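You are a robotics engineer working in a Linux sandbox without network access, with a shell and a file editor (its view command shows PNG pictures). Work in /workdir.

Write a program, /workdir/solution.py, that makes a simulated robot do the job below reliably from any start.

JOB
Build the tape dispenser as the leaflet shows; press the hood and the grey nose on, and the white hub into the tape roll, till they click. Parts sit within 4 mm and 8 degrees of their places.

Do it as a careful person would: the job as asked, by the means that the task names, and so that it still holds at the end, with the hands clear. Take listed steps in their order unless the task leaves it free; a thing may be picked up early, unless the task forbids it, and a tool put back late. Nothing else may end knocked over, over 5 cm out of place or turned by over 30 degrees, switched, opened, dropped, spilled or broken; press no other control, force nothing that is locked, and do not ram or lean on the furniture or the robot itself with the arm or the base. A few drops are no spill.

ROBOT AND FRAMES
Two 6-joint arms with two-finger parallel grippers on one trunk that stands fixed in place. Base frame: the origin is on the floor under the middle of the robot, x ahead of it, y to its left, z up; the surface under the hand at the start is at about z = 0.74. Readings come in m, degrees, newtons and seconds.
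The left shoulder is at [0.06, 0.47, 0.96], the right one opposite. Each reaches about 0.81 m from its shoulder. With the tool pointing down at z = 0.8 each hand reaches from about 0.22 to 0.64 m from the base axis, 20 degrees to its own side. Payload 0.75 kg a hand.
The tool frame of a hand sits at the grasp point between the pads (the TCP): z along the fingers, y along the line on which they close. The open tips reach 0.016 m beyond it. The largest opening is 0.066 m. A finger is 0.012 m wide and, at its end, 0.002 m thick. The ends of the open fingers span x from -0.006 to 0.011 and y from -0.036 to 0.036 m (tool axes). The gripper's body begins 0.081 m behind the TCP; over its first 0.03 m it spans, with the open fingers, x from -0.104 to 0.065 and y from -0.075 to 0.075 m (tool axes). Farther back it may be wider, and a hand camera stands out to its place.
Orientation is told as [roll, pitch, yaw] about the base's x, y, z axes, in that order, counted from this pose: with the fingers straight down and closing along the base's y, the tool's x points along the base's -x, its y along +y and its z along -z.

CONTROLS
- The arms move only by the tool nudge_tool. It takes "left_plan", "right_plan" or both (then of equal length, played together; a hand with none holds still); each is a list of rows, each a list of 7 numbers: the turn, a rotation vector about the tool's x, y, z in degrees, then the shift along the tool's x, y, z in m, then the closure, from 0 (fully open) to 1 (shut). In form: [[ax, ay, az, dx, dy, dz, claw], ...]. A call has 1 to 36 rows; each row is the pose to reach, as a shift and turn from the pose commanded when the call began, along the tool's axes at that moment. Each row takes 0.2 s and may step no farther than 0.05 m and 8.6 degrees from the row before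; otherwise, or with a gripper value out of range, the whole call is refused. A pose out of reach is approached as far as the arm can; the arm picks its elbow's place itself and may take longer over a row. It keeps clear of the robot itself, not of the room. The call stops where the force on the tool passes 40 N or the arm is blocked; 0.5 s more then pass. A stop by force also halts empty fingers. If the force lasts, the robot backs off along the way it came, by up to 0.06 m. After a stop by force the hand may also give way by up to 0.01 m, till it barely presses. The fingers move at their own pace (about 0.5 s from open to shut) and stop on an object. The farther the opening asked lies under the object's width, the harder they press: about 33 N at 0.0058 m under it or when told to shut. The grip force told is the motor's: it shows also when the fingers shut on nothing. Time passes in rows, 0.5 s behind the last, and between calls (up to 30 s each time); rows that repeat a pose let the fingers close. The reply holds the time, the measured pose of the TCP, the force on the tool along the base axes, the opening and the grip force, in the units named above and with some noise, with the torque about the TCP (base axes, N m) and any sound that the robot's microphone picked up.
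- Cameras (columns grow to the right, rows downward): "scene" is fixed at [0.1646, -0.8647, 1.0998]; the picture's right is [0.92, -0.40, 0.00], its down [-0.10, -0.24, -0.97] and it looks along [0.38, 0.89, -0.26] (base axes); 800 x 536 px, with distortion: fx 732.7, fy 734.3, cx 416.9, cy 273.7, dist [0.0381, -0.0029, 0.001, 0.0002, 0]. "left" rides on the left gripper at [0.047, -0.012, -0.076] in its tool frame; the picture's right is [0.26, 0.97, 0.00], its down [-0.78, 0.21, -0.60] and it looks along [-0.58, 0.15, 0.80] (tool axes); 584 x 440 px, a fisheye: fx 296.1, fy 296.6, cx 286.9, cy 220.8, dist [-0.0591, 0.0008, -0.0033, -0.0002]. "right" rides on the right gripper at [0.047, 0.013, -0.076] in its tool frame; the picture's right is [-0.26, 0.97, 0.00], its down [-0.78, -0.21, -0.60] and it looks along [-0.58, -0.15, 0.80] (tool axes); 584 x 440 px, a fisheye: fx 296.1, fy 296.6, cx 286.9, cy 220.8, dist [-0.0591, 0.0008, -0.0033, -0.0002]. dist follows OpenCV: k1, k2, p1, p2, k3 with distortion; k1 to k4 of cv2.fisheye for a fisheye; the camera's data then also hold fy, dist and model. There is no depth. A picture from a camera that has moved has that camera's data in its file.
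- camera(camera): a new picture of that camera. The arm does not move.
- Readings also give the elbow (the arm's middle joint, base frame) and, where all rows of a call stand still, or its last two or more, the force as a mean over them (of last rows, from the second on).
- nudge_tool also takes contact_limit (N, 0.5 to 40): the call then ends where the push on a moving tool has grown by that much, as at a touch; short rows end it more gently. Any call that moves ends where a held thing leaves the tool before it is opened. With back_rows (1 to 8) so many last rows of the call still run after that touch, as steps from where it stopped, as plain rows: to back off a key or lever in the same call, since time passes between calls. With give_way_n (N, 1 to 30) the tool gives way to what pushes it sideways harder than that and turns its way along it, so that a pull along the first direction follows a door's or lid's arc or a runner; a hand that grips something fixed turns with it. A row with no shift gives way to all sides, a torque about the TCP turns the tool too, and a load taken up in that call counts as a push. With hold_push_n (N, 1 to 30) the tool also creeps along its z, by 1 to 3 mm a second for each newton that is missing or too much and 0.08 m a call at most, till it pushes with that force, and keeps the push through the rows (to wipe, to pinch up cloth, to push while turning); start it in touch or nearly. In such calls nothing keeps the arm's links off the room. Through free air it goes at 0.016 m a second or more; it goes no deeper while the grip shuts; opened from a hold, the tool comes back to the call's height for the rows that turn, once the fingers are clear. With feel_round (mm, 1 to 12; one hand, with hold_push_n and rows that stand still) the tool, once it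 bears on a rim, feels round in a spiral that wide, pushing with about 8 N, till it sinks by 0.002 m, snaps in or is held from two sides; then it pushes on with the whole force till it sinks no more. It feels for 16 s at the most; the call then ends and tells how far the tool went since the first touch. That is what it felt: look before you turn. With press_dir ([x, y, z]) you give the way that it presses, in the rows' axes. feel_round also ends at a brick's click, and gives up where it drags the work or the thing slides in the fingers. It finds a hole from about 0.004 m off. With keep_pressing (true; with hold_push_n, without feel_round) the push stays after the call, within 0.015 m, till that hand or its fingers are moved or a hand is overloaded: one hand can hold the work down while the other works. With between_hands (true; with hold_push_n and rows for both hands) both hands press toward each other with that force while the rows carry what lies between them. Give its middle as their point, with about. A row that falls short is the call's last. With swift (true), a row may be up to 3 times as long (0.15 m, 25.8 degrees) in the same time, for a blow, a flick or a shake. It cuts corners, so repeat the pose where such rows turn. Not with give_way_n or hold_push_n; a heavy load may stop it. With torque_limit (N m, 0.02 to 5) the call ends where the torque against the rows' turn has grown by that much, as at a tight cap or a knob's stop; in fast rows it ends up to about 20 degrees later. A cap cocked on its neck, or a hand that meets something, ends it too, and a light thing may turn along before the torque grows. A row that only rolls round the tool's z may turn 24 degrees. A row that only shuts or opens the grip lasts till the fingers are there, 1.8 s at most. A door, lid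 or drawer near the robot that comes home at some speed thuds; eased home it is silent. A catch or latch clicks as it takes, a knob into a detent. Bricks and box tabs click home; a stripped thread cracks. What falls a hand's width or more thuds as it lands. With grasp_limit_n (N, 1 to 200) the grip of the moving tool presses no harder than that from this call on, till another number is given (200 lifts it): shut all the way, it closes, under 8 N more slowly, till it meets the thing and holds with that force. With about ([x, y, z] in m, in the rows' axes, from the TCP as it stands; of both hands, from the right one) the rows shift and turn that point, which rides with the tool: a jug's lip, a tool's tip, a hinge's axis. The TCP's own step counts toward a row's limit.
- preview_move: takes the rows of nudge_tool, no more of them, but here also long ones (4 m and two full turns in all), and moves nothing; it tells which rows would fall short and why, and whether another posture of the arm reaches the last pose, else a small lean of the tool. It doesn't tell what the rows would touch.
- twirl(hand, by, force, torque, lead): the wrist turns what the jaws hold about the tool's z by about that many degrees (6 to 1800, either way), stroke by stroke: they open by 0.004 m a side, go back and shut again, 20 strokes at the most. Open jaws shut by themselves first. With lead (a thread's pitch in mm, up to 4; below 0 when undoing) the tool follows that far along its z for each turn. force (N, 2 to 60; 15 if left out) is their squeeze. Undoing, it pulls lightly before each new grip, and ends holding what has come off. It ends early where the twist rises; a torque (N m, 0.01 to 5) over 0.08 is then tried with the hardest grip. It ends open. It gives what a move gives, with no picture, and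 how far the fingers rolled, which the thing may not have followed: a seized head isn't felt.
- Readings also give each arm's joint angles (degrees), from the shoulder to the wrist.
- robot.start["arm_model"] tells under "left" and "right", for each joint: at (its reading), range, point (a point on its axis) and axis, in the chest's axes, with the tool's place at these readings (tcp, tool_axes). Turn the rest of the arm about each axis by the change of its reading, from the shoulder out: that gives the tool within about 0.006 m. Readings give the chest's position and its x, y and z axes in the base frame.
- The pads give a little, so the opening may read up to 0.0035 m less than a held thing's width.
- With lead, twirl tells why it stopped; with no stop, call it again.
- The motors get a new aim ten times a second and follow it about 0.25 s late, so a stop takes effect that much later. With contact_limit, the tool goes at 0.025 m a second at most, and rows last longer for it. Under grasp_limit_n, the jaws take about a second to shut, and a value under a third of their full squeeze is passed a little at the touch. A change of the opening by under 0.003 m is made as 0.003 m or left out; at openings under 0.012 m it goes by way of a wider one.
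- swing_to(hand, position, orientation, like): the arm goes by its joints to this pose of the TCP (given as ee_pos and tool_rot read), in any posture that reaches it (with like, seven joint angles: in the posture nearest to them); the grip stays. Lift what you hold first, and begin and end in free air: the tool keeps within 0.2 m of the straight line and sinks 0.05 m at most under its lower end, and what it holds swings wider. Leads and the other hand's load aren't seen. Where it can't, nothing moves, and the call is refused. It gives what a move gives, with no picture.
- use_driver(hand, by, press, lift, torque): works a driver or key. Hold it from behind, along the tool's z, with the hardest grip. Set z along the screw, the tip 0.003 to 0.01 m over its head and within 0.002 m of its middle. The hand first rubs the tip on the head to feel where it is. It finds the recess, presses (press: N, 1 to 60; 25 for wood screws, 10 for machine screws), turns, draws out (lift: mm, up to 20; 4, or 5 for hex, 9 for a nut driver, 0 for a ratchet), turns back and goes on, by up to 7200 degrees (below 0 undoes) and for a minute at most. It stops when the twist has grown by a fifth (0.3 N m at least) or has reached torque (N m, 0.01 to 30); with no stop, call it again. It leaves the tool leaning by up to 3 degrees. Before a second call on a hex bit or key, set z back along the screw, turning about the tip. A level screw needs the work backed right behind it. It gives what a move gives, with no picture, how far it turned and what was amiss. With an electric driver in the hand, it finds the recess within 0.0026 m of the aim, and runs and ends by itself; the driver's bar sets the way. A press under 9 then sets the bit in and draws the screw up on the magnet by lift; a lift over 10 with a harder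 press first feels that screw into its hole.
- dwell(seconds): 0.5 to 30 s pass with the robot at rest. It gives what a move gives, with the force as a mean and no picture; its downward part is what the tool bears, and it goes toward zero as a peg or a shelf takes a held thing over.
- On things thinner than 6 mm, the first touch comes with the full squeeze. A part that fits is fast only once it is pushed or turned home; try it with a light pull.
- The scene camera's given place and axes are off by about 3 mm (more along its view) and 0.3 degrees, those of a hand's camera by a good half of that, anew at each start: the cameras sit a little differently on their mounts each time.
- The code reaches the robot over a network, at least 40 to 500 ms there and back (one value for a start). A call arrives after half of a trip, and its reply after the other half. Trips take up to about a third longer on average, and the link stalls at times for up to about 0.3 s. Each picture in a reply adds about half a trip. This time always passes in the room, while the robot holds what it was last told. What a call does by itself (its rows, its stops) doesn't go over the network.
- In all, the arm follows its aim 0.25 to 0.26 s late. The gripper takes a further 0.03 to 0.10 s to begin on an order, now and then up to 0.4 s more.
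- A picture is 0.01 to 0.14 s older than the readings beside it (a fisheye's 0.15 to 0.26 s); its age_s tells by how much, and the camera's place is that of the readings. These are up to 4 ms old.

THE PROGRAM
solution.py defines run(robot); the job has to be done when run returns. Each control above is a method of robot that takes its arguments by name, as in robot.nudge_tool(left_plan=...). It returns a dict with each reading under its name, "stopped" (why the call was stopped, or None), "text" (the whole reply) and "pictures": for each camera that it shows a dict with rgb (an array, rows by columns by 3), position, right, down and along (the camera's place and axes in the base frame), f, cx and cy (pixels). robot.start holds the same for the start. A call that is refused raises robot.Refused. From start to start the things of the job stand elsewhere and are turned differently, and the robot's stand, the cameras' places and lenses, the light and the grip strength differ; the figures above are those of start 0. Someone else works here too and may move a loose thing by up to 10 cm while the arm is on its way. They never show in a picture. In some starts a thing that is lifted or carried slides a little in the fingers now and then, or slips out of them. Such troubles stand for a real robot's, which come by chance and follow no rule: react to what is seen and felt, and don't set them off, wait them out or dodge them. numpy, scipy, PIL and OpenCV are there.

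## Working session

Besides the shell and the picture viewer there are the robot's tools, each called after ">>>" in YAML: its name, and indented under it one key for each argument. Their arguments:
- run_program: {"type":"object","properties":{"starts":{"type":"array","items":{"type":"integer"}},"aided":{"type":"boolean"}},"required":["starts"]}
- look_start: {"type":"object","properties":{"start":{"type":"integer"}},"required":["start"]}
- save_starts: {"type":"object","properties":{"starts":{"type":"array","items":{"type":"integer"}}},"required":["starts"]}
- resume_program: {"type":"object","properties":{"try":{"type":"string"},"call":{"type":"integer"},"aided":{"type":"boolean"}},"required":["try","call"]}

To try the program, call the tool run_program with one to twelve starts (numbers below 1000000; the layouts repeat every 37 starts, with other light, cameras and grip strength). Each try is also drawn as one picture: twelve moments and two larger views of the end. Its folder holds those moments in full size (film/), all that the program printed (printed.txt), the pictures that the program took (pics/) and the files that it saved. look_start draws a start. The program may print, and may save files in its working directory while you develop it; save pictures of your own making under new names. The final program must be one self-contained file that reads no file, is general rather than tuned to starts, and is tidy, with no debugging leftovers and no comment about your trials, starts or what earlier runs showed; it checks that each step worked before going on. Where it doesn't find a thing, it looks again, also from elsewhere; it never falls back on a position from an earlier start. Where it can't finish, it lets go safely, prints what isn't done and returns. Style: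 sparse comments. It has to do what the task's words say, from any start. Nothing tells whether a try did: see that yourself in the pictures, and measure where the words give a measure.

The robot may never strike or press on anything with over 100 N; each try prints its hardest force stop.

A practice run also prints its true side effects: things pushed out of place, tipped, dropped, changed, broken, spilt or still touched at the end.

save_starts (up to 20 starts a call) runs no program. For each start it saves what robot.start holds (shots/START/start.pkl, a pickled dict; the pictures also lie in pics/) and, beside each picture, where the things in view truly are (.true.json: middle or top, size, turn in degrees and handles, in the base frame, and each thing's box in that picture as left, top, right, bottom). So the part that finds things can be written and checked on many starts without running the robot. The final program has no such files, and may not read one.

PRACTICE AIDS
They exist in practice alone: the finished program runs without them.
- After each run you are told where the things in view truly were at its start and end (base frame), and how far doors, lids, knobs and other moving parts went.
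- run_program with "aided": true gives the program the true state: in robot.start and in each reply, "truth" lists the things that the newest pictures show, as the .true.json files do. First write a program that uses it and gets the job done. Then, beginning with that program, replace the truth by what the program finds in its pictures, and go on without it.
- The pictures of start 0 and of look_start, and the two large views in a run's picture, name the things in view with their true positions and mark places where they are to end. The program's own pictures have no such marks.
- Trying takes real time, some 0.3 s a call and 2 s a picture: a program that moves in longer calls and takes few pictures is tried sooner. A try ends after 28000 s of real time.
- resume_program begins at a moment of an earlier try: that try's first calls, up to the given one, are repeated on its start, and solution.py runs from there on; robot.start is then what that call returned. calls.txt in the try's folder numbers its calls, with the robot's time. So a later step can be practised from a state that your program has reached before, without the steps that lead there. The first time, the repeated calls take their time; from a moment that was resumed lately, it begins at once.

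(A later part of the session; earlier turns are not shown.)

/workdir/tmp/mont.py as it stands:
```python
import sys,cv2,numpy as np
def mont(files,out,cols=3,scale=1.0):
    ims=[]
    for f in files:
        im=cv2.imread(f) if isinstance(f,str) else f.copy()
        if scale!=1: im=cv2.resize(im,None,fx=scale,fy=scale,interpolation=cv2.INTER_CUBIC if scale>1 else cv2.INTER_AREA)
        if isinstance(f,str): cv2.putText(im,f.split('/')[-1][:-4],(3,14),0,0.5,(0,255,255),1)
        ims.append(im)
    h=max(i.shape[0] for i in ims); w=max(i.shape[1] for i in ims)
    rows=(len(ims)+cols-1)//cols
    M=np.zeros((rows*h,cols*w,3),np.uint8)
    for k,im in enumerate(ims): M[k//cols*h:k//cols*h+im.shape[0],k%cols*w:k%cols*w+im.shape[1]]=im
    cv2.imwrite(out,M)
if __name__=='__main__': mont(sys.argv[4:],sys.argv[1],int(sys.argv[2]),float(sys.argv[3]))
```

```bash
cd /workdir && cat src/g_bench.py src/h_plan.py src/i_job.py
```

```text
# ---------------------------------------------------------------- the bench: where things are

GOOD_FIT = 0.45
ON_A_LEVEL = np.array([1, 1, 0.03, 0.03, 0.03, 1])
GROUND = [(TABLE_TOP, HERE), (BOARD, HERE), (HOLDERS, HERE)]


def peaks(scores, places, apart, count):
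    """Indices of the best scores whose places lie apart."""
    chosen, scores = [], np.array(scores, float)
    while len(chosen) < count and np.isfinite(scores.max()):
        chosen.append(scores.argmax())
        scores[np.linalg.norm(places - places[chosen[-1]], axis=1) < apart] = -np.inf
    return chosen


def floor_at(P):
    return np.where(BOARD.solids[0].distance(np.c_[P[:, :2], np.full(len(P), -4 * MM)]) < 0, 0, TABLE_LEVEL)


def level(T):
    return pose(T[:3, 3], about_z(np.arctan2(T[1, 0], T[0, 0])))


class Bench:
    def __init__(self, robot):
        self.robot, self.kinds = robot, kinds()
        k = self.kinds
        self.weights, self.hood, self.nose = [Part("weight", k["weight"]) for _ in range(2)], Part("hood", k["hood"]), Part("nose", k["nose"])
        self.roller = Part("roller", k["roller"], at(-120, -65.3, 11))
        self.plates = [Part("side plate", k["plate"], at(x, 220, 43)) for x in (-14, 34)]
        self.hub, self.roll = Part("hub", k["hub"], at(-115, 70, 29)), Part("tape roll", k["roll"], at(-115, 210, 30))
        self.parts = [*self.weights, self.hood, self.nose, self.roller, *self.plates, self.hub, self.roll]
        self.base, self.leaflet, self.arms, self.furniture = HERE, None, [], []
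        self.marks = painted_points(self.things(), -Z, (-210, -350, 0), (130, 350, 0), 30)

    def things(self, *without):
        """All that is known to stand on the table."""
        return [*GROUND, (BASE, self.base), *((p.shape, p.pose) for p in self.parts if p.pose is not None and p.grip is None and p not in without)]

    def clutter(self, but=None):
        """What may be in the way of a view or a hand, besides the things."""
        found = list(self.furniture)
        for arm in self.arms:
            if arm is not but:
                found += [(HAND, arm.tool), *fingers(arm.gap, arm.tool)] + ([(arm.held.shape, arm.tool @ arm.held.grip)] if arm.held else [])
        return found

    def find_board(self, scene):
        """The work frame in the robot's frame, or None."""
        poses = flat_poses((330, 680, 10), (-250, 260, 10), (-20, 21, 4), 749)
        scene.pose = scene.told
        for k in peaks(scene.colour_match(*self.marks, poses), poses[:, :3, 3], 0.03, 3):
            scene.pose = inv(poses[k]) @ scene.told
            scene.set_balance(self.things())
            fit = Fit([scene], self.things(), [], spread((12, 12, 2), (0.3, 0.3, 3)), np.zeros(3), rounds=4)
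            if fit.quality > GOOD_FIT:
                scene.pose = inv(fit.move) @ scene.pose
                origin = level(poses[k] @ fit.move)
                origin[2, 3] = poses[k][2, 3]
                return origin
        return None

    def find_leaflet(self, views):
        marks = painted_points([(LEAFLET, HERE)], X, (0, -210, 0), (0, 20, 100), 50)
        poses = flat_poses((90, 300, 8), (-250, 260, 8), (-30, 31, 5), -9)
        fits = []
        for k in peaks(sum(v.colour_match(*marks, poses) for v in views), poses[:, :3, 3], 0.025, 5):
            fit = Fit(views, [(LEAFLET, poses[k])], self.things(), spread(12 * ON_A_LEVEL[:3], 5 * ON_A_LEVEL[3:]), apply(poses[k], -0.1 * Y), rounds=4)
            fits.append((fit.quality, k, fit.move @ poses[k]))
            if fit.quality > 0.62:
                break
        quality, _, place = max(fits)
        self.leaflet = place if quality > GOOD_FIT else None
        return self.leaflet is not None

    def locate(self, arm, view):
        """Finds from the things in a hand's picture where its camera truly is. Tells whether it could."""
        things, others, tcp = self.things(), self.clutter(arm), arm.tool[:3, 3]
        view.set_balance(things)
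        guess, doubt = view.pose, 3 * arm.tool_doubt() + spread(1, 0.2)
        fit = Fit([view], things, others, doubt, tcp, rounds=4 if doubt[3, 3] > DEG ** 2 else 3)
        if fit.quality < 0.55:
            draws = np.random.default_rng(0).multivariate_normal(np.zeros(6), doubt + spread(4, 1), 1500)
            moves = np.array([motion(step, tcp) for step in draws])
            view.pose = inv(moves[view.colour_match(*self.marks, moves).argmax()]) @ guess
            second = Fit([view], things, others, spread(5, 1.5), tcp, rounds=4)
            fit, view.pose = (second, view.pose) if second.quality > fit.quality + 0.08 else (fit, guess)
        view.located = fit.quality > GOOD_FIT and fit.count > 60
        if view.located:
            view.pose = inv(fit.move) @ view.pose
            view.set_balance(things)
            arm.learn(view.pose @ inv(arm.mount), fit.cov + spread(0.15, 0.04))
            arm.balance = view.balance
        view.others, view.fit = others, fit
        return view.located

    def look(self, arm):
        view = arm.picture()
        self.locate(arm, view)
        return view

    def align_camera(self, arm, views):
        """Corrects the camera's place on the hand by where the open fingers show."""
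        poses = [v.pose for v in views]
        for view in views:
            view.pose, view.hiding = arm.told_mount, []
        fit = Fit(views, fingers(FULL_GAP), [], spread(1.8, 0.18), arm.told_mount[:3, 3])
        if fit.quality > 0.3:
            arm.mount = inv(fit.move) @ arm.told_mount
        for view, T in zip(views, poses):
            view.pose, view.hiding = T, fingers(FULL_GAP, inv(arm.mount))

    def fit_part(self, part, place, views, cov, rounds=3):
        fit = Fit(views, [(part.shape, place)], self.things(part) + self.furniture, cov, apply(place, part.kind.middle), step=2.5, rounds=rounds)
        fit.pose = fit.move @ place
        return fit

    def lay_flat(self, part, fit, views):
        """Fits again on the level floor, if the part lies on it."""
        kind, R = part.kind, fit.pose[:3, :3]
        up = np.sign(R[2]) * (np.abs(R[2]) == np.abs(R[2]).max())
        x, y, z = apply(fit.pose, kind.middle)
        flat = kind.lying(rot(unit(np.cross(R @ up, Z)) * angle_between(R @ up, Z)) @ R, x, y, 0)
        corners = apply(flat, part.shape.points)
        flat = shifted(flat, Z * floor_at(corners).max())
        if angle_between(R @ up, Z) > 7 * DEG or abs(apply(flat, kind.middle)[2] - z) > 3.5 * MM:
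            return fit
        second = self.fit_part(part, flat, views, spread(2 * ON_A_LEVEL[:3], 3 * ON_A_LEVEL[3:]), 2)
        return second if second.quality > fit.quality - 0.035 else fit

    def suspects(self, part, views, count):
        """Places at which several views show something of the part's colour that is not yet known."""
        xs, ys = np.arange(-290, 230, 4) * MM, np.arange(-480, 420, 4) * MM
        P = np.stack(np.meshgrid(xs, ys, [0], indexing="ij"), -1).reshape(-1, 3)
        thick = np.ptp(part.shape.points, axis=0).min()
        P[:, 2] = floor_at(P) + 0.55 * min(thick, 0.026)
        total, weight = np.zeros(len(P)), np.full(len(P), 0.3)
        for view in views:
            bare, odd, tint = view.strangeness(self.things(part) + view.others)
            uv = view.pixels(P)
            seen = view.sample((uv - 1) / 3, bare) * view.covers(uv, 8)
            like = view.sample((uv - 1) / 3, (odd * looks_like(tint, part.kind.paint)).astype(np.float32))
            total, weight = total + seen * np.sqrt(like), weight + seen
        score = cv2.GaussianBlur(((total / weight) ** 2).reshape(len(xs), -1), (0, 0), part.kind.radius / (14 * MM)).ravel()
        return [P[k] for k in peaks(np.where(score > 0.15, score, -np.inf), P, 1.4 * part.kind.radius, count)]

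    def identify(self, part, place, views):
        """The best fit of the part near a place, over the ways in which it can lie."""
        kind, floor = part.kind, floor_at(place[None])[0]
        views = [v for v in views if v.covers(v.pixels(place), 8)]
        nearest = sorted(views, key=lambda v: np.linalg.norm(v.pose[:3, 3] - place) / v.focal[0])[:4]
        guesses = [kind.lying(about_z(a * DEG) @ R, *place[:2], floor) for R, period in kind.rests for a in range(0, period, 30)]
        fits = [self.fit_part(part, T, nearest[:3], spread((5, 5, 3), (7, 7, 10)), 1) for T in guesses] if views else []
        fits = [self.fit_part(part, f.pose, nearest, spread(3, 7)) for f in sorted(fits, key=lambda f: -f.quality)[:5]]
        return self.lay_flat(part, max(fits, key=lambda f: f.quality), nearest) if fits else None


# ---------------------------------------------------------------- planning

SAFE = 0.02
PARKED = {"left": pose((0.27, 0.47, 1.02), DOWN), "right": pose((0.27, -0.47, 1.02), DOWN)}


def nearest(P, things, within):
    """The least distance from points to the things, up to a limit."""
    best = within
    for shape, T in things:
        local = apply(inv(T), P)
        local = local[np.all((local > shape.low - best) & (local < shape.high + best), axis=1)]
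        if len(local):
            best = min(best, shape.distance(local, max(best, MM)).min())
    return best


def arm_room(arm, q, things, cloud):
    """The room around the forearm and the points that ride with the tool."""
    tool = arm.tool_at(q)
    places = apply(arm.to_work, arm.chain.links(q)[1])
    bones = np.vstack([np.linspace(places[2], places[3], 9), np.linspace(places[3], tool[:3, 3], 7)[:2]])
    return min(nearest(apply(tool, cloud), things, SAFE), nearest(bones, things, SAFE + 0.04) - 0.04)


class Planner:
    def __init__(self, bench):
        self.bench = bench

    def obstacles(self, arm, *without):
        return self.bench.things(*without) + self.bench.clutter(arm)

    def cloud(self, arm):
        load = [apply(arm.held.grip, arm.held.shape.edges[::6, :3])] if arm.held else []
        return np.vstack([BODY_POINTS, finger_points(arm.gap)[::3], *load])

    def path(self, arm, goal):
        """Joint angles to pass on the way to others: straight if that is clear, else over the top."""
        things, cloud, start = self.obstacles(arm), self.cloud(arm), arm.q
        ends = [(arm.tool_at(q)[:3, 3], arm_room(arm, q, things, cloud)) for q in (start, goal)]
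        tried = []
        for lift, fold in ((0, 0), (5, 0), (10, 0), (16, 0), (14, 0.6), (24, 0.3), (30, 0.7), (45, 0.7)):
            raised = np.array([0, -lift * (1 + fold), lift * fold * 1.2, 0, 0, 0]) * DEG
            points = [start + raised, goal + raised, goal] if lift else [goal]
            worst = 0.0
            for a, b in zip([start, *points], points):
                for q in np.linspace(a, b, 2 + int(np.abs((b - a) * [1, 1, 0.8, 0.4, 0.4, 0.25]).sum() / (2.5 * DEG)))[1:]:
                    here = arm.tool_at(q)[:3, 3]
                    need = min(SAFE, *(room - MM + 0.25 * np.linalg.norm(here - end) for end, room in ends))
                    worst = min(worst, arm_room(arm, q, things, cloud) - need + 1e-6)
                    if worst < -0.015:
                        break
            if worst == 0:
                return points
            tried.append((worst, -lift, points))
        worst, _, points = max(tried, key=lambda t: t[:2])
        if worst < -0.012:
            raise Trouble(f"there is no clear way for the {arm.side} arm")
        return points

    def travel(self, arm, T, speed=0.18):
        goal = arm.solve(T)
        if not arm.chain.slack(goal) > DEG:
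            raise Trouble(f"the {arm.side} arm can't reach that far")
        for q in self.path(arm, goal):
            arm.follow([q], speed)

    def park(self, arm):
        place = arm.to_work @ PARKED[arm.side]
        if np.linalg.norm(arm.tool[:3, 3] - place[:3, 3]) > 0.06:
            self.travel(arm, place, 0.22)

    def viewpoint(self, arm, target, distance, direction, leeway=25):
        """A clear pose of the tool from which its camera sees the target about along a direction, or None."""
        poses, costs = [], []
        leans = [(0, 0)] + [(a, b) for a in np.arange(12, leeway + 12, 12) for b in range(0, 360, 45)]
        first = unit(np.cross(direction, Y + 0.01 * X))
        for lean, bearing in leans:
            along = rot(rot(unit(direction) * bearing * DEG) @ first * lean * DEG) @ unit(direction)
            right = unit(np.cross(along, Y + 0.01 * X))
            camera = pose(target - along * distance, np.array([right, np.cross(along, right), along]).T)
            poses += [camera @ pose(R=R @ rot(X * -8 * DEG)) @ inv(arm.mount) for R in spins(Z, 20)]
            costs += [(lean / leeway) ** 2 * 2] * 18
        poses = np.array(poses)
        costs = costs + arm.strain(poses) + 0.3 * np.nan_to_num(np.abs(arm.solve(poses) - arm.q).sum(1))
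        things, cloud = self.obstacles(arm), self.cloud(arm)
        for k in np.argsort(costs)[:60]:
            if np.isfinite(costs[k]) and arm_room(arm, arm.solve(poses[k]), things, cloud) > 0.9 * SAFE:
                return poses[k]
        return None


def way_out(tool):
    """The direction in which open fingers come to a part and leave it: between back and up."""
    up = Z - tool[:3, 1] * tool[2, 1]
    return unit(up - tool[:3, 2])


class Route:
    """The cheapest chain of holds that brings a part to one of its goals: at once, by setting it down, or by a hand-over."""

    def __init__(self, planner, part, goals, refused=()):
        self.planner, self.bench, self.part = planner, planner.bench, part
        arms = self.bench.arms
        holder = next((arm for arm in arms if arm.held is part), None)
        self.grasps = part.kind.grasps + ([part.grasp.moved_to(inv(part.grip))] if holder else [])
        self.holds = [(arm, grasp) for arm in arms for grasp in self.grasps]
        self.tools = np.array([grasp.tool for grasp in self.grasps])
        self.checked, self.things = {}, self.bench.things(part) + self.bench.furniture
        own = np.array([grasp.cost for _, grasp in self.holds])
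        own[[len(self.grasps) - 1, -1] if holder else []] = np.inf
        if holder:
            first = np.where([arm is holder and grasp is self.grasps[-1] for arm, grasp in self.holds], 0.0, np.inf)
        else:
            first = self.verified(np.array([part.pose]), 2.5 * MM)[0] + own
            first += [3 * sum(arm is a and np.abs(grasp.tool - g.tool).max() < 0.3 for a, g in refused) for arm, grasp in self.holds]
        last = self.verified(np.array(goals), 0.8 * MM) + np.where([grasp.skewed for _, grasp in self.holds], np.inf, 0)
        last += np.tile(self.poor_sight(np.array(goals)), len(arms))
        self.cost, self.legs = np.inf, []
        if np.isfinite(first.min() + last.min()):
            self.search(first, last, goals, own)

    def poor_sight(self, goals):
        """A camera that looks straight down tells best how the part stands over its seat."""
        sight = (goals[:, None, 2, :3] * (self.tools[:, :3, :3] @ unit([-47, 0, 86]))).sum(-1)
        return 1.5 * (1 + sight)

    def strains(self, places, rise=0.035):
        """The cost of each hold with the part at each place."""
        tools = places[:, None] @ self.tools
        raised = tools.copy()
        raised[..., 2, 3] += rise
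        tips = tools[..., 2, 3] + tools[..., 2, :3] @ TIP - np.abs(tools[..., 2, 1]) * np.array([g.opening(8) for g in self.grasps]) / 2
        under = np.where(tips < np.array([apply(T, self.part.shape.points)[:, 2].min() for T in places])[:, None] - 8 * MM, np.inf, 0)
        return np.hstack([np.maximum(arm.strain(tools), arm.strain(raised)) + (under if rise else 0) for arm in self.bench.arms])

    def tightness(self, place, h, least):
        """The cost of having little room for a hold; infinite with less than the least."""
        arm, grasp = self.holds[h]
        tool = place @ grasp.tool
        key = (arm.side, least, round(grasp.width, 4), (np.rint(tool[:3] * (300, 300, 300, 2000)) + 0.0).tobytes())
        if key not in self.checked:
            cloud = np.vstack([finger_points(grasp.opening(9 if least > MM else 3)), finger_points(grasp.width)[::2]])
            rooms = [np.inf, np.inf]
            for back in (0, 0.015, 0.04):
                T = shifted(tool, way_out(tool) * back)
                q = arm.solve(T)
                rooms[0] = min(rooms[0], nearest(apply(T, cloud), self.things, 8 * MM))
                rooms[1] = min(rooms[1], arm_room(arm, q, self.things, BODY_POINTS) if rooms[0] > least and np.isfinite(q[1]) else 0)
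                if rooms[1] < 8 * MM:
                    break
            self.checked[key] = np.inf if rooms[1] < 8 * MM else 2 * (1 - (rooms[0] - least) / (8 * MM - least)) ** 3 + (2 - 2 * rooms[1] / SAFE) ** 2
        return self.checked[key]

    def verified(self, places, least):
        costs = self.strains(places)
        for s, h in np.argwhere(costs < 12):
            costs[s, h] += self.tightness(places[s], h, least)
        return np.where(costs < 12, costs, np.inf)

    def set_down_places(self):
        kind = self.part.kind
        spots = np.array([(x, y, 0) for x in range(-150, 90, 15) for y in range(-290, 300, 15)]) * MM
        ring = np.c_[circle(2 * kind.radius, sides=12), np.full(12, 4 * MM)]
        things = [thing for thing in self.things if thing[0] not in (BOARD, TABLE_TOP)]
        spots = spots[np.all(np.abs(spots[:, :2] - (-0.04, 0)) < np.array([0.135, 0.315]) - kind.radius, axis=1)]
        rooms = np.array([nearest(np.vstack([spot + ring, spot + ring * (0.4, 0.4, 1)]), things, 0.04) for spot in spots])
        chosen = []
        for arm in self.bench.arms:
            reach = np.linalg.norm(spots - apply(arm.to_work, arm.chain.shoulder), axis=1)
            merit = np.where(rooms > 0.012, 5 * rooms - np.abs(reach - 0.5) - 0.2 * np.linalg.norm(spots - self.part.pose[:3, 3], axis=1), -np.inf)
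            chosen += peaks(merit, spots, 0.07, 2)
        return [kind.lying(about_z(a * DEG) @ R @ same, *spots[k, :2], 0) for k in set(chosen) for R, period in kind.stands
                for same in kind.same for a in range(0, period, 15)]

    def hand_over_places(self):
        rng = np.random.default_rng(0)
        middles = apply(self.bench.arms[0].to_work, rng.uniform((0.33, -0.1, 0.87), (0.47, 0.1, 0.96), (700, 3)))
        return [pose(p, R) for p, R in zip(middles, Rotation.from_quat(rng.normal(size=(700, 4))).as_matrix())]

    def hands_agree(self, h1, h2):
        g1, g2 = self.holds[h1][1], self.holds[h2][1]
        cloud = apply(inv(g1.tool) @ g2.tool, np.vstack([BODY_POINTS, finger_points(g2.opening())]))
        return nearest(cloud, fingers(g1.opening(8)), 0.01) > 0.008 and nearest(cloud, [(HAND, HERE)], 0.03) > 0.025

    def search(self, first, last, goals, own):
        closing = last.min(0)
        if (first + closing).min() < 5:
            h = (first + closing).argmin()
            self.cost, self.legs = (first + closing)[h], [(*self.holds[h], "seat", goals[last[:, h].argmin()])]
            return
        places = {"board": self.set_down_places(), "air": self.hand_over_places() if self.part.kind.radius > 0.04 else []}
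        costs = {how: self.strains(np.array(P), 0.035 * (how == "board")) for how, P in places.items() if P}
        side = np.array([arm.side for arm, _ in self.holds])
        tips, along = (np.tile(v, (len(self.bench.arms), 1)) for v in (self.tools[:, :3, :3] @ TIP + self.tools[:, :3, 3], self.tools[:, :3, 2]))
        pair = np.where((side[:, None] != side) & (along @ along.T < 0.3) & (np.linalg.norm(tips[:, None] - tips, axis=2) > 0.025), 1 + along @ along.T, np.inf)
        paid = set()
        for _ in range(300):
            levels, links = [first], []
            for _ in range(2):
                level, link = self.transfers(levels[-1], costs, pair)
                levels, links = levels + [level + own], links + [link]
            n, h = np.unravel_index((levels + closing).argmin(), (3, len(first)))
            total, legs, sound = levels[n][h] + closing[h], [(*self.holds[h], "seat", goals[last[:, h].argmin()])], True
            if not np.isfinite(total):
                return
            for link in links[:n][::-1]:
                how, s, before = link[h]
                for k in (before, h):
                    if (how, s, k) not in paid:
                        paid.add((how, s, k))
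                        extra = self.tightness(places[how][s], k, 2.5 * MM)
                        costs[how][s, k] += extra
                        sound &= extra < 1
                if how == "air" and not self.hands_agree(before, h):
                    pair[before, h], sound = np.inf, False
                h, legs = before, [(*self.holds[before], how, places[how][s])] + legs
            if sound:
                self.cost, self.legs = total, legs
                return

    @staticmethod
    def transfers(level, costs, pair):
        """The cost of getting to each hold by one more change of grip, and how."""
        best, link = np.full(len(level), np.inf), {}
        for how, C in costs.items():
            if how == "board":
                givers = (level + C).argmin(1)
                options = [(givers, (level + C).min(1)[:, None] + C + 3)]
            else:
                options = [(np.full(len(C), h), level[h] + C[:, h, None] + C + pair[h] + 4) for h in np.argsort(level)[:12] if np.isfinite(level[h])]
            for givers, table in options:
                stations, values = table.argmin(0), table.min(0)
                for h in np.flatnonzero(values < best):
                    best[h], link[h] = values[h], (how, stations[h], givers[stations[h]])
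        return best, link


# ---------------------------------------------------------------- the job

SURVEY = {"right": [(-70, -270), (20, -90)], "left": [(-110, 130), (50, 30)]}


class Job:
    def __init__(self, robot):
        self.robot, self.bench = robot, Bench(robot)
        self.planner = Planner(self.bench)

    def get_bearings(self):
        """Finds the board and the leaflet, and how each arm and its camera truly stand."""
        robot, bench = self.robot, self.bench
        scene = View(robot.start["pictures"]["scene"])
        origin = bench.find_board(scene)
        arms = [Arm(robot, side, HERE if origin is None else origin) for side in PARKED]
        if origin is None:
            for arm in arms:
                arm.swing(arm.chain.solve(PARKED[arm.side]))
            scene = View(robot.camera(camera="scene")["pictures"]["scene"])
            origin = bench.find_board(scene)
        if origin is None:
            raise Trouble("the work board is not in sight")
        bench.arms, bench.furniture, views = arms, [(PLATFORM, inv(origin))], []
        for arm in arms:
            arm.to_work = inv(origin)
        for arm in arms:
            view = arm.place_view(View(robot.start["pictures"][arm.side])) if arm.adrift else arm.picture()
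            bench.align_camera(arm, [view])
            view.pose = arm.tool @ arm.mount
            bench.locate(arm, view)
            views.append(view)
        seen = [scene] + [v for v in views if v.located]
        if bench.find_leaflet(seen):
            bench.furniture.append((LEAFLET_STAND, bench.leaflet))
        for arm in arms:
            arm.swing(arm.chain.solve(PARKED[arm.side]))

    def look_at(self, arm, target, distance, direction, leeway=25):
        place = self.planner.viewpoint(arm, target, distance, direction, leeway)
        if place is None:
            return None
        self.planner.travel(arm, place)
        return self.bench.look(arm)

    def survey(self):
        """Pictures of the whole work place from both hands."""
        views = []
        for arm in self.bench.arms:
            own = [self.look_at(arm, np.r_[spot, 0] * MM, 0.24, np.array([0.15, 0, -1])) for spot in SURVEY[arm.side]]
            own = [v for v in own if v]
            self.bench.align_camera(arm, own)
            views += [v for v in own if v.located]
            self.planner.park(arm)
        return views
```

```bash
cd /workdir && cat tmp/dev.py tmp/rec.py tmp/p_survey.py tmp/tplan.py tmp/lib0.py && ls runs shots | head -80
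```

```text
import sys,json,glob,pickle,os,types,time
os.environ["OMP_NUM_THREADS"]=os.environ["OPENBLAS_NUM_THREADS"]="1"
import numpy as np,cv2; cv2.setNumThreads(1)
sys.path.insert(0,'/workdir/tmp')
from mont import mont
for f in sorted(glob.glob('/workdir/src/*.py')):
    exec(compile(open(f).read(),f,'exec'),globals())
np.set_printoptions(precision=2,suppress=True,linewidth=170)
def loadpic(f):
    c=json.load(open(f[:-4]+'.json')); c['rgb']=cv2.imread(f)[...,::-1]; return c
def show(view,things,others=(),scale=2,step=3,crop=None,gamma=0.8,sup=True):
    im=(255*(view.rgb[...,::-1]/255.)**gamma).astype(np.uint8)
    im=cv2.resize(im,None,fx=scale,fy=scale,interpolation=cv2.INTER_CUBIC)
    c=Contour(view,things,others,step)
    if c.count:
        off,mer=c.find(3); s=(mer*np.exp(-0.5*off**2/(c.noise[:,None]**2+0.09))).max(1)
        for p,k in zip(c.uv,s):
            q=((p+0.5)*scale-0.5)*16
            cv2.circle(im,(int(q[0]),int(q[1])),14 if scale>1.5 else 8,(0,255,0) if k>0.3 else (0,0,255),-1,cv2.LINE_AA,4)
        if crop=='auto':
            lo=c.uv.min(0);hi=c.uv.max(0);m=(lo+hi)/2;h=max(hi-lo)/2+12; crop=(m[0]-h,m[1]-h,m[0]+h,m[1]+h)
    if crop is not None and not isinstance(crop,str):
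        x0,y0,x1,y1=[max(0,int(v*scale)) for v in crop]; im=im[y0:y1,x0:x1]
    return np.ascontiguousarray(im)
def fmt(s): return np.r_[np.asarray(s)[:3]*1e3,np.degrees(np.asarray(s)[3:])]
def plot(series,w=420,h=260,title=''):
    im=np.full((h,w,3),255,np.uint8)
    xs=np.concatenate([s[0] for s in series]); ys=np.concatenate([s[1] for s in series])
    x0,x1,y0,y1=xs.min(),xs.max(),ys.min(),ys.max()
    f=lambda x,y:(int(20+(x-x0)/(x1-x0+1e-9)*(w-30)),int(h-15-(y-y0)/(y1-y0+1e-9)*(h-40)))
    if y0<0<y1: cv2.line(im,f(x0,0),f(x1,0),(200,200,200))
    for s,col in zip(series,[(255,0,0),(0,0,255),(0,150,0),(200,0,200),(0,150,200),(0,0,0)]*3):
        P=[f(*p) for p in zip(s[0],s[1])]
        for p in P: cv2.circle(im,p,2,col,-1)
        if len(s)>2: cv2.polylines(im,[np.array(P)],False,col)
    cv2.putText(im,f'{title} x[{x0:.2f},{x1:.2f}] y[{y0:.2f},{y1:.2f}]',(3,14),0,0.45,(0,0,0)); return im
class EndOfLog(BaseException): pass
class Replay:
    class Refused(Exception): pass
    def __init__(self,run,stop=None):
        self.dir=glob.glob(f'/workdir/runs/{run}')[0]; D=self.D=pickle.load(open(self.dir+'/log.pkl','rb')); self.start=D['start']; self.log=D['log']; self.n=0; self.stop=stop
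        self.files={c:sorted(glob.glob(f'{self.dir}/pics/*_{c}.png'),key=lambda f:int(f.split('/')[-1].split('_')[0])) for c in('scene','left','right')}; self.fill(self.start,0)
    def fill(self,r,n):
        for c,p in r.get('pictures',{}).items(): p['rgb']=cv2.imread(self.files[c].pop(0))[...,::-1]
    def __getattr__(self,name):
        def call(**kw):
            if self.n>=len(self.log) or self.n==self.stop: raise EndOfLog
            nm,k,r=self.log[self.n]; self.n+=1
            if nm!=name: print('replay diverged at',self.n,nm,name); raise EndOfLog
            r=dict(r,pictures={c:dict(p) for c,p in r.get('pictures',{}).items()}); self.fill(r,self.n); return r
        return call
import pickle, time, traceback
class Recorder:
    def __init__(self, robot):
        self.robot, self.start, self.log, self.Refused = robot, robot.start, [], robot.Refused
    def __getattr__(self, name):
        def call(**kw):
            r = getattr(self.robot, name)(**kw)
            self.log.append((name, kw, {k: ({c: {a: b for a, b in p.items() if a != 'rgb'} for c, p in v.items()} if k == 'pictures' else v) for k, v in r.items()}))
            return r
        return call
    def save(self, **more):
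        st = {k: ({c: {a: b for a, b in p.items() if a != 'rgb'} for c, p in v.items()} if k == 'pictures' else v) for k, v in self.start.items()}
        pickle.dump(dict(start=st, log=self.log, **more), open('log.pkl', 'wb'))
np.set_printoptions(precision=2, suppress=True, linewidth=170)
def fmt(s): return np.r_[np.asarray(s)[:3]*1e3,np.degrees(np.asarray(s)[3:])]
def run(robot):
    robot=Recorder(robot); out={}
    try:
        J=Job(robot); J.get_bearings(); V=J.survey(); b=J.bench
        print([round(v.fit.quality,2) for v in V], b.leaflet is not None,[(a.error[:6]/DEG).round(1) for a in b.arms])
        for v in V: v.fit=None
        pickle.dump(dict(V=[(v.pose,v.told,v.balance,[T for s,T in v.hiding]) for v in V],leaflet=b.leaflet,to_work=b.arms[0].to_work),open('survey.pkl','wb'))
    finally: robot.save()
from dev import *
from lib0 import things
P=pickle.load(open('startposes.pkl','rb')); rng=np.random.default_rng(0)
def setup(i):
    s=pickle.load(open(f'../shots/{i}/start.pkl','rb')); T=things(i); W=pose(np.r_[[t for t in T if t['name']=='dispenser base'][0]['centre'][:2],0.749])
    rb=types.SimpleNamespace(start=s); b=Bench(rb); b.arms=[Arm(rb,side,W) for side in PARKED]; V=[]
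    for a in b.arms: a.q=a.chain.solve(PARKED[a.side])
    for c in('scene','left','right'):
        v=View(s['pictures'][c]); v.pose=P[i,c][0]; v.set_balance(b.things()); V.append(v)
    b.furniture=[(PLATFORM,inv(W))]
    if b.find_leaflet(V): b.furniture.append((LEAFLET_STAND,b.leaflet))
    ws=list(b.weights)
    for t in T:
        p=ws.pop() if 'iron' in t['name'] else b.hood if 'hood' in t['name'] else b.nose if 'nose' in t['name'] else None
        if p is None: continue
        c=np.array(t['centre'])-W[:3,3]; R=about_z((t['yaw']+90)*DEG); tilt=t['tilt']
        if tilt>=80: R=R@QUARTER_X; tilt-=90
        out=-Y if c[1]<-0.305 and abs(c[0]+0.04)<0.125 else X*np.sign(c[0]); R=rot(np.cross(Z,out)*tilt*DEG)@R
        p.pose=pose(c-R@p.kind.middle,R)
    return b,W
def desc(r,part):
    out=[]; place=part.pose
    for arm,g,how,T in r.legs:
        a,c=place@g.tool,T@g.tool; place=T
        out.append(f"{arm.side[0].upper()}{g.width*1e3:.0f}{'s'*g.skewed}:{np.degrees(np.arccos(-a[2,2])):.0f}>{np.degrees(np.arccos(-c[2,2])):.0f}{how[0]}")
    return f'{r.cost:.1f} '+','.join(out)
if __name__=='__main__':
  done=set()
  for i in map(int,sys.argv[2:]):
    b,W=setup(i); pl=Planner(b); t0=time.time(); line=f'{i} {W[:2,3]}'
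    def do(p,seats):
        global line
        r=Route(pl,p,[S@pose(R=R) for S in seats for R in p.kind.same]); line+=f' | {p.name[:2]} '+desc(r,p); p.pose=r.legs[-1][3] if r.legs else seats[0]
    pockets=[at(0,-38,24),at(0,-70,24)]
    if sys.argv[1]=='a':
        for w in b.weights:
            do(w,pockets); pockets=[S for S in pockets if abs(S[1,3]-w.pose[1,3])>0.01]
        do(b.hood,[at(0,-54,22)]); do(b.nose,[at(0,-72,60.5)])
    else:
        b.weights[0].pose,b.weights[1].pose=pockets; b.hood.pose=at(0,-54,22); b.nose.pose=at(0,-72,60.5)
        do(b.roller,[at(0,-38,59)]); slots=[at(x,42,47) for x in(-19,19)]
        for w in b.plates:
            do(w,slots); slots=[S for S in slots if abs(S[0,3]-w.pose[0,3])>0.01]
        do(b.hub,[b.roll.pose]); wheel=Part('wheel',b.kinds['wheel'],b.hub.pose); b.parts=b.parts[:-2]+[wheel]; do(wheel,[at(0,42,75,QUARTER_Y)])
    print(line,'%.0fs'%(time.time()-t0),flush=True)
import json,pickle,numpy as np
def things(i):
    T={}
    for c in ['scene','left','right']:
        for t in json.load(open(f'/workdir/shots/{i}/pics/000_{c}.true.json'))['things']:
            T[(t['name'],tuple(t['centre']))]=t
    return [T[k] for k in sorted(T)]
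runs:
003_start7
004_start4
005_start17
005_start23
005_start4
005_start9
006_start17
006_start4
007_start4
008_start4
009_start4
010_start4
011_start1
011_start19

shots:
0
1
10
11
12
13
14
15
16
17
18
19
2
20
21
22
23
24
25
26
27
28
29
3
30
31
32
33
34
35
36
37
38
39
4
5
6
7
8
9
```

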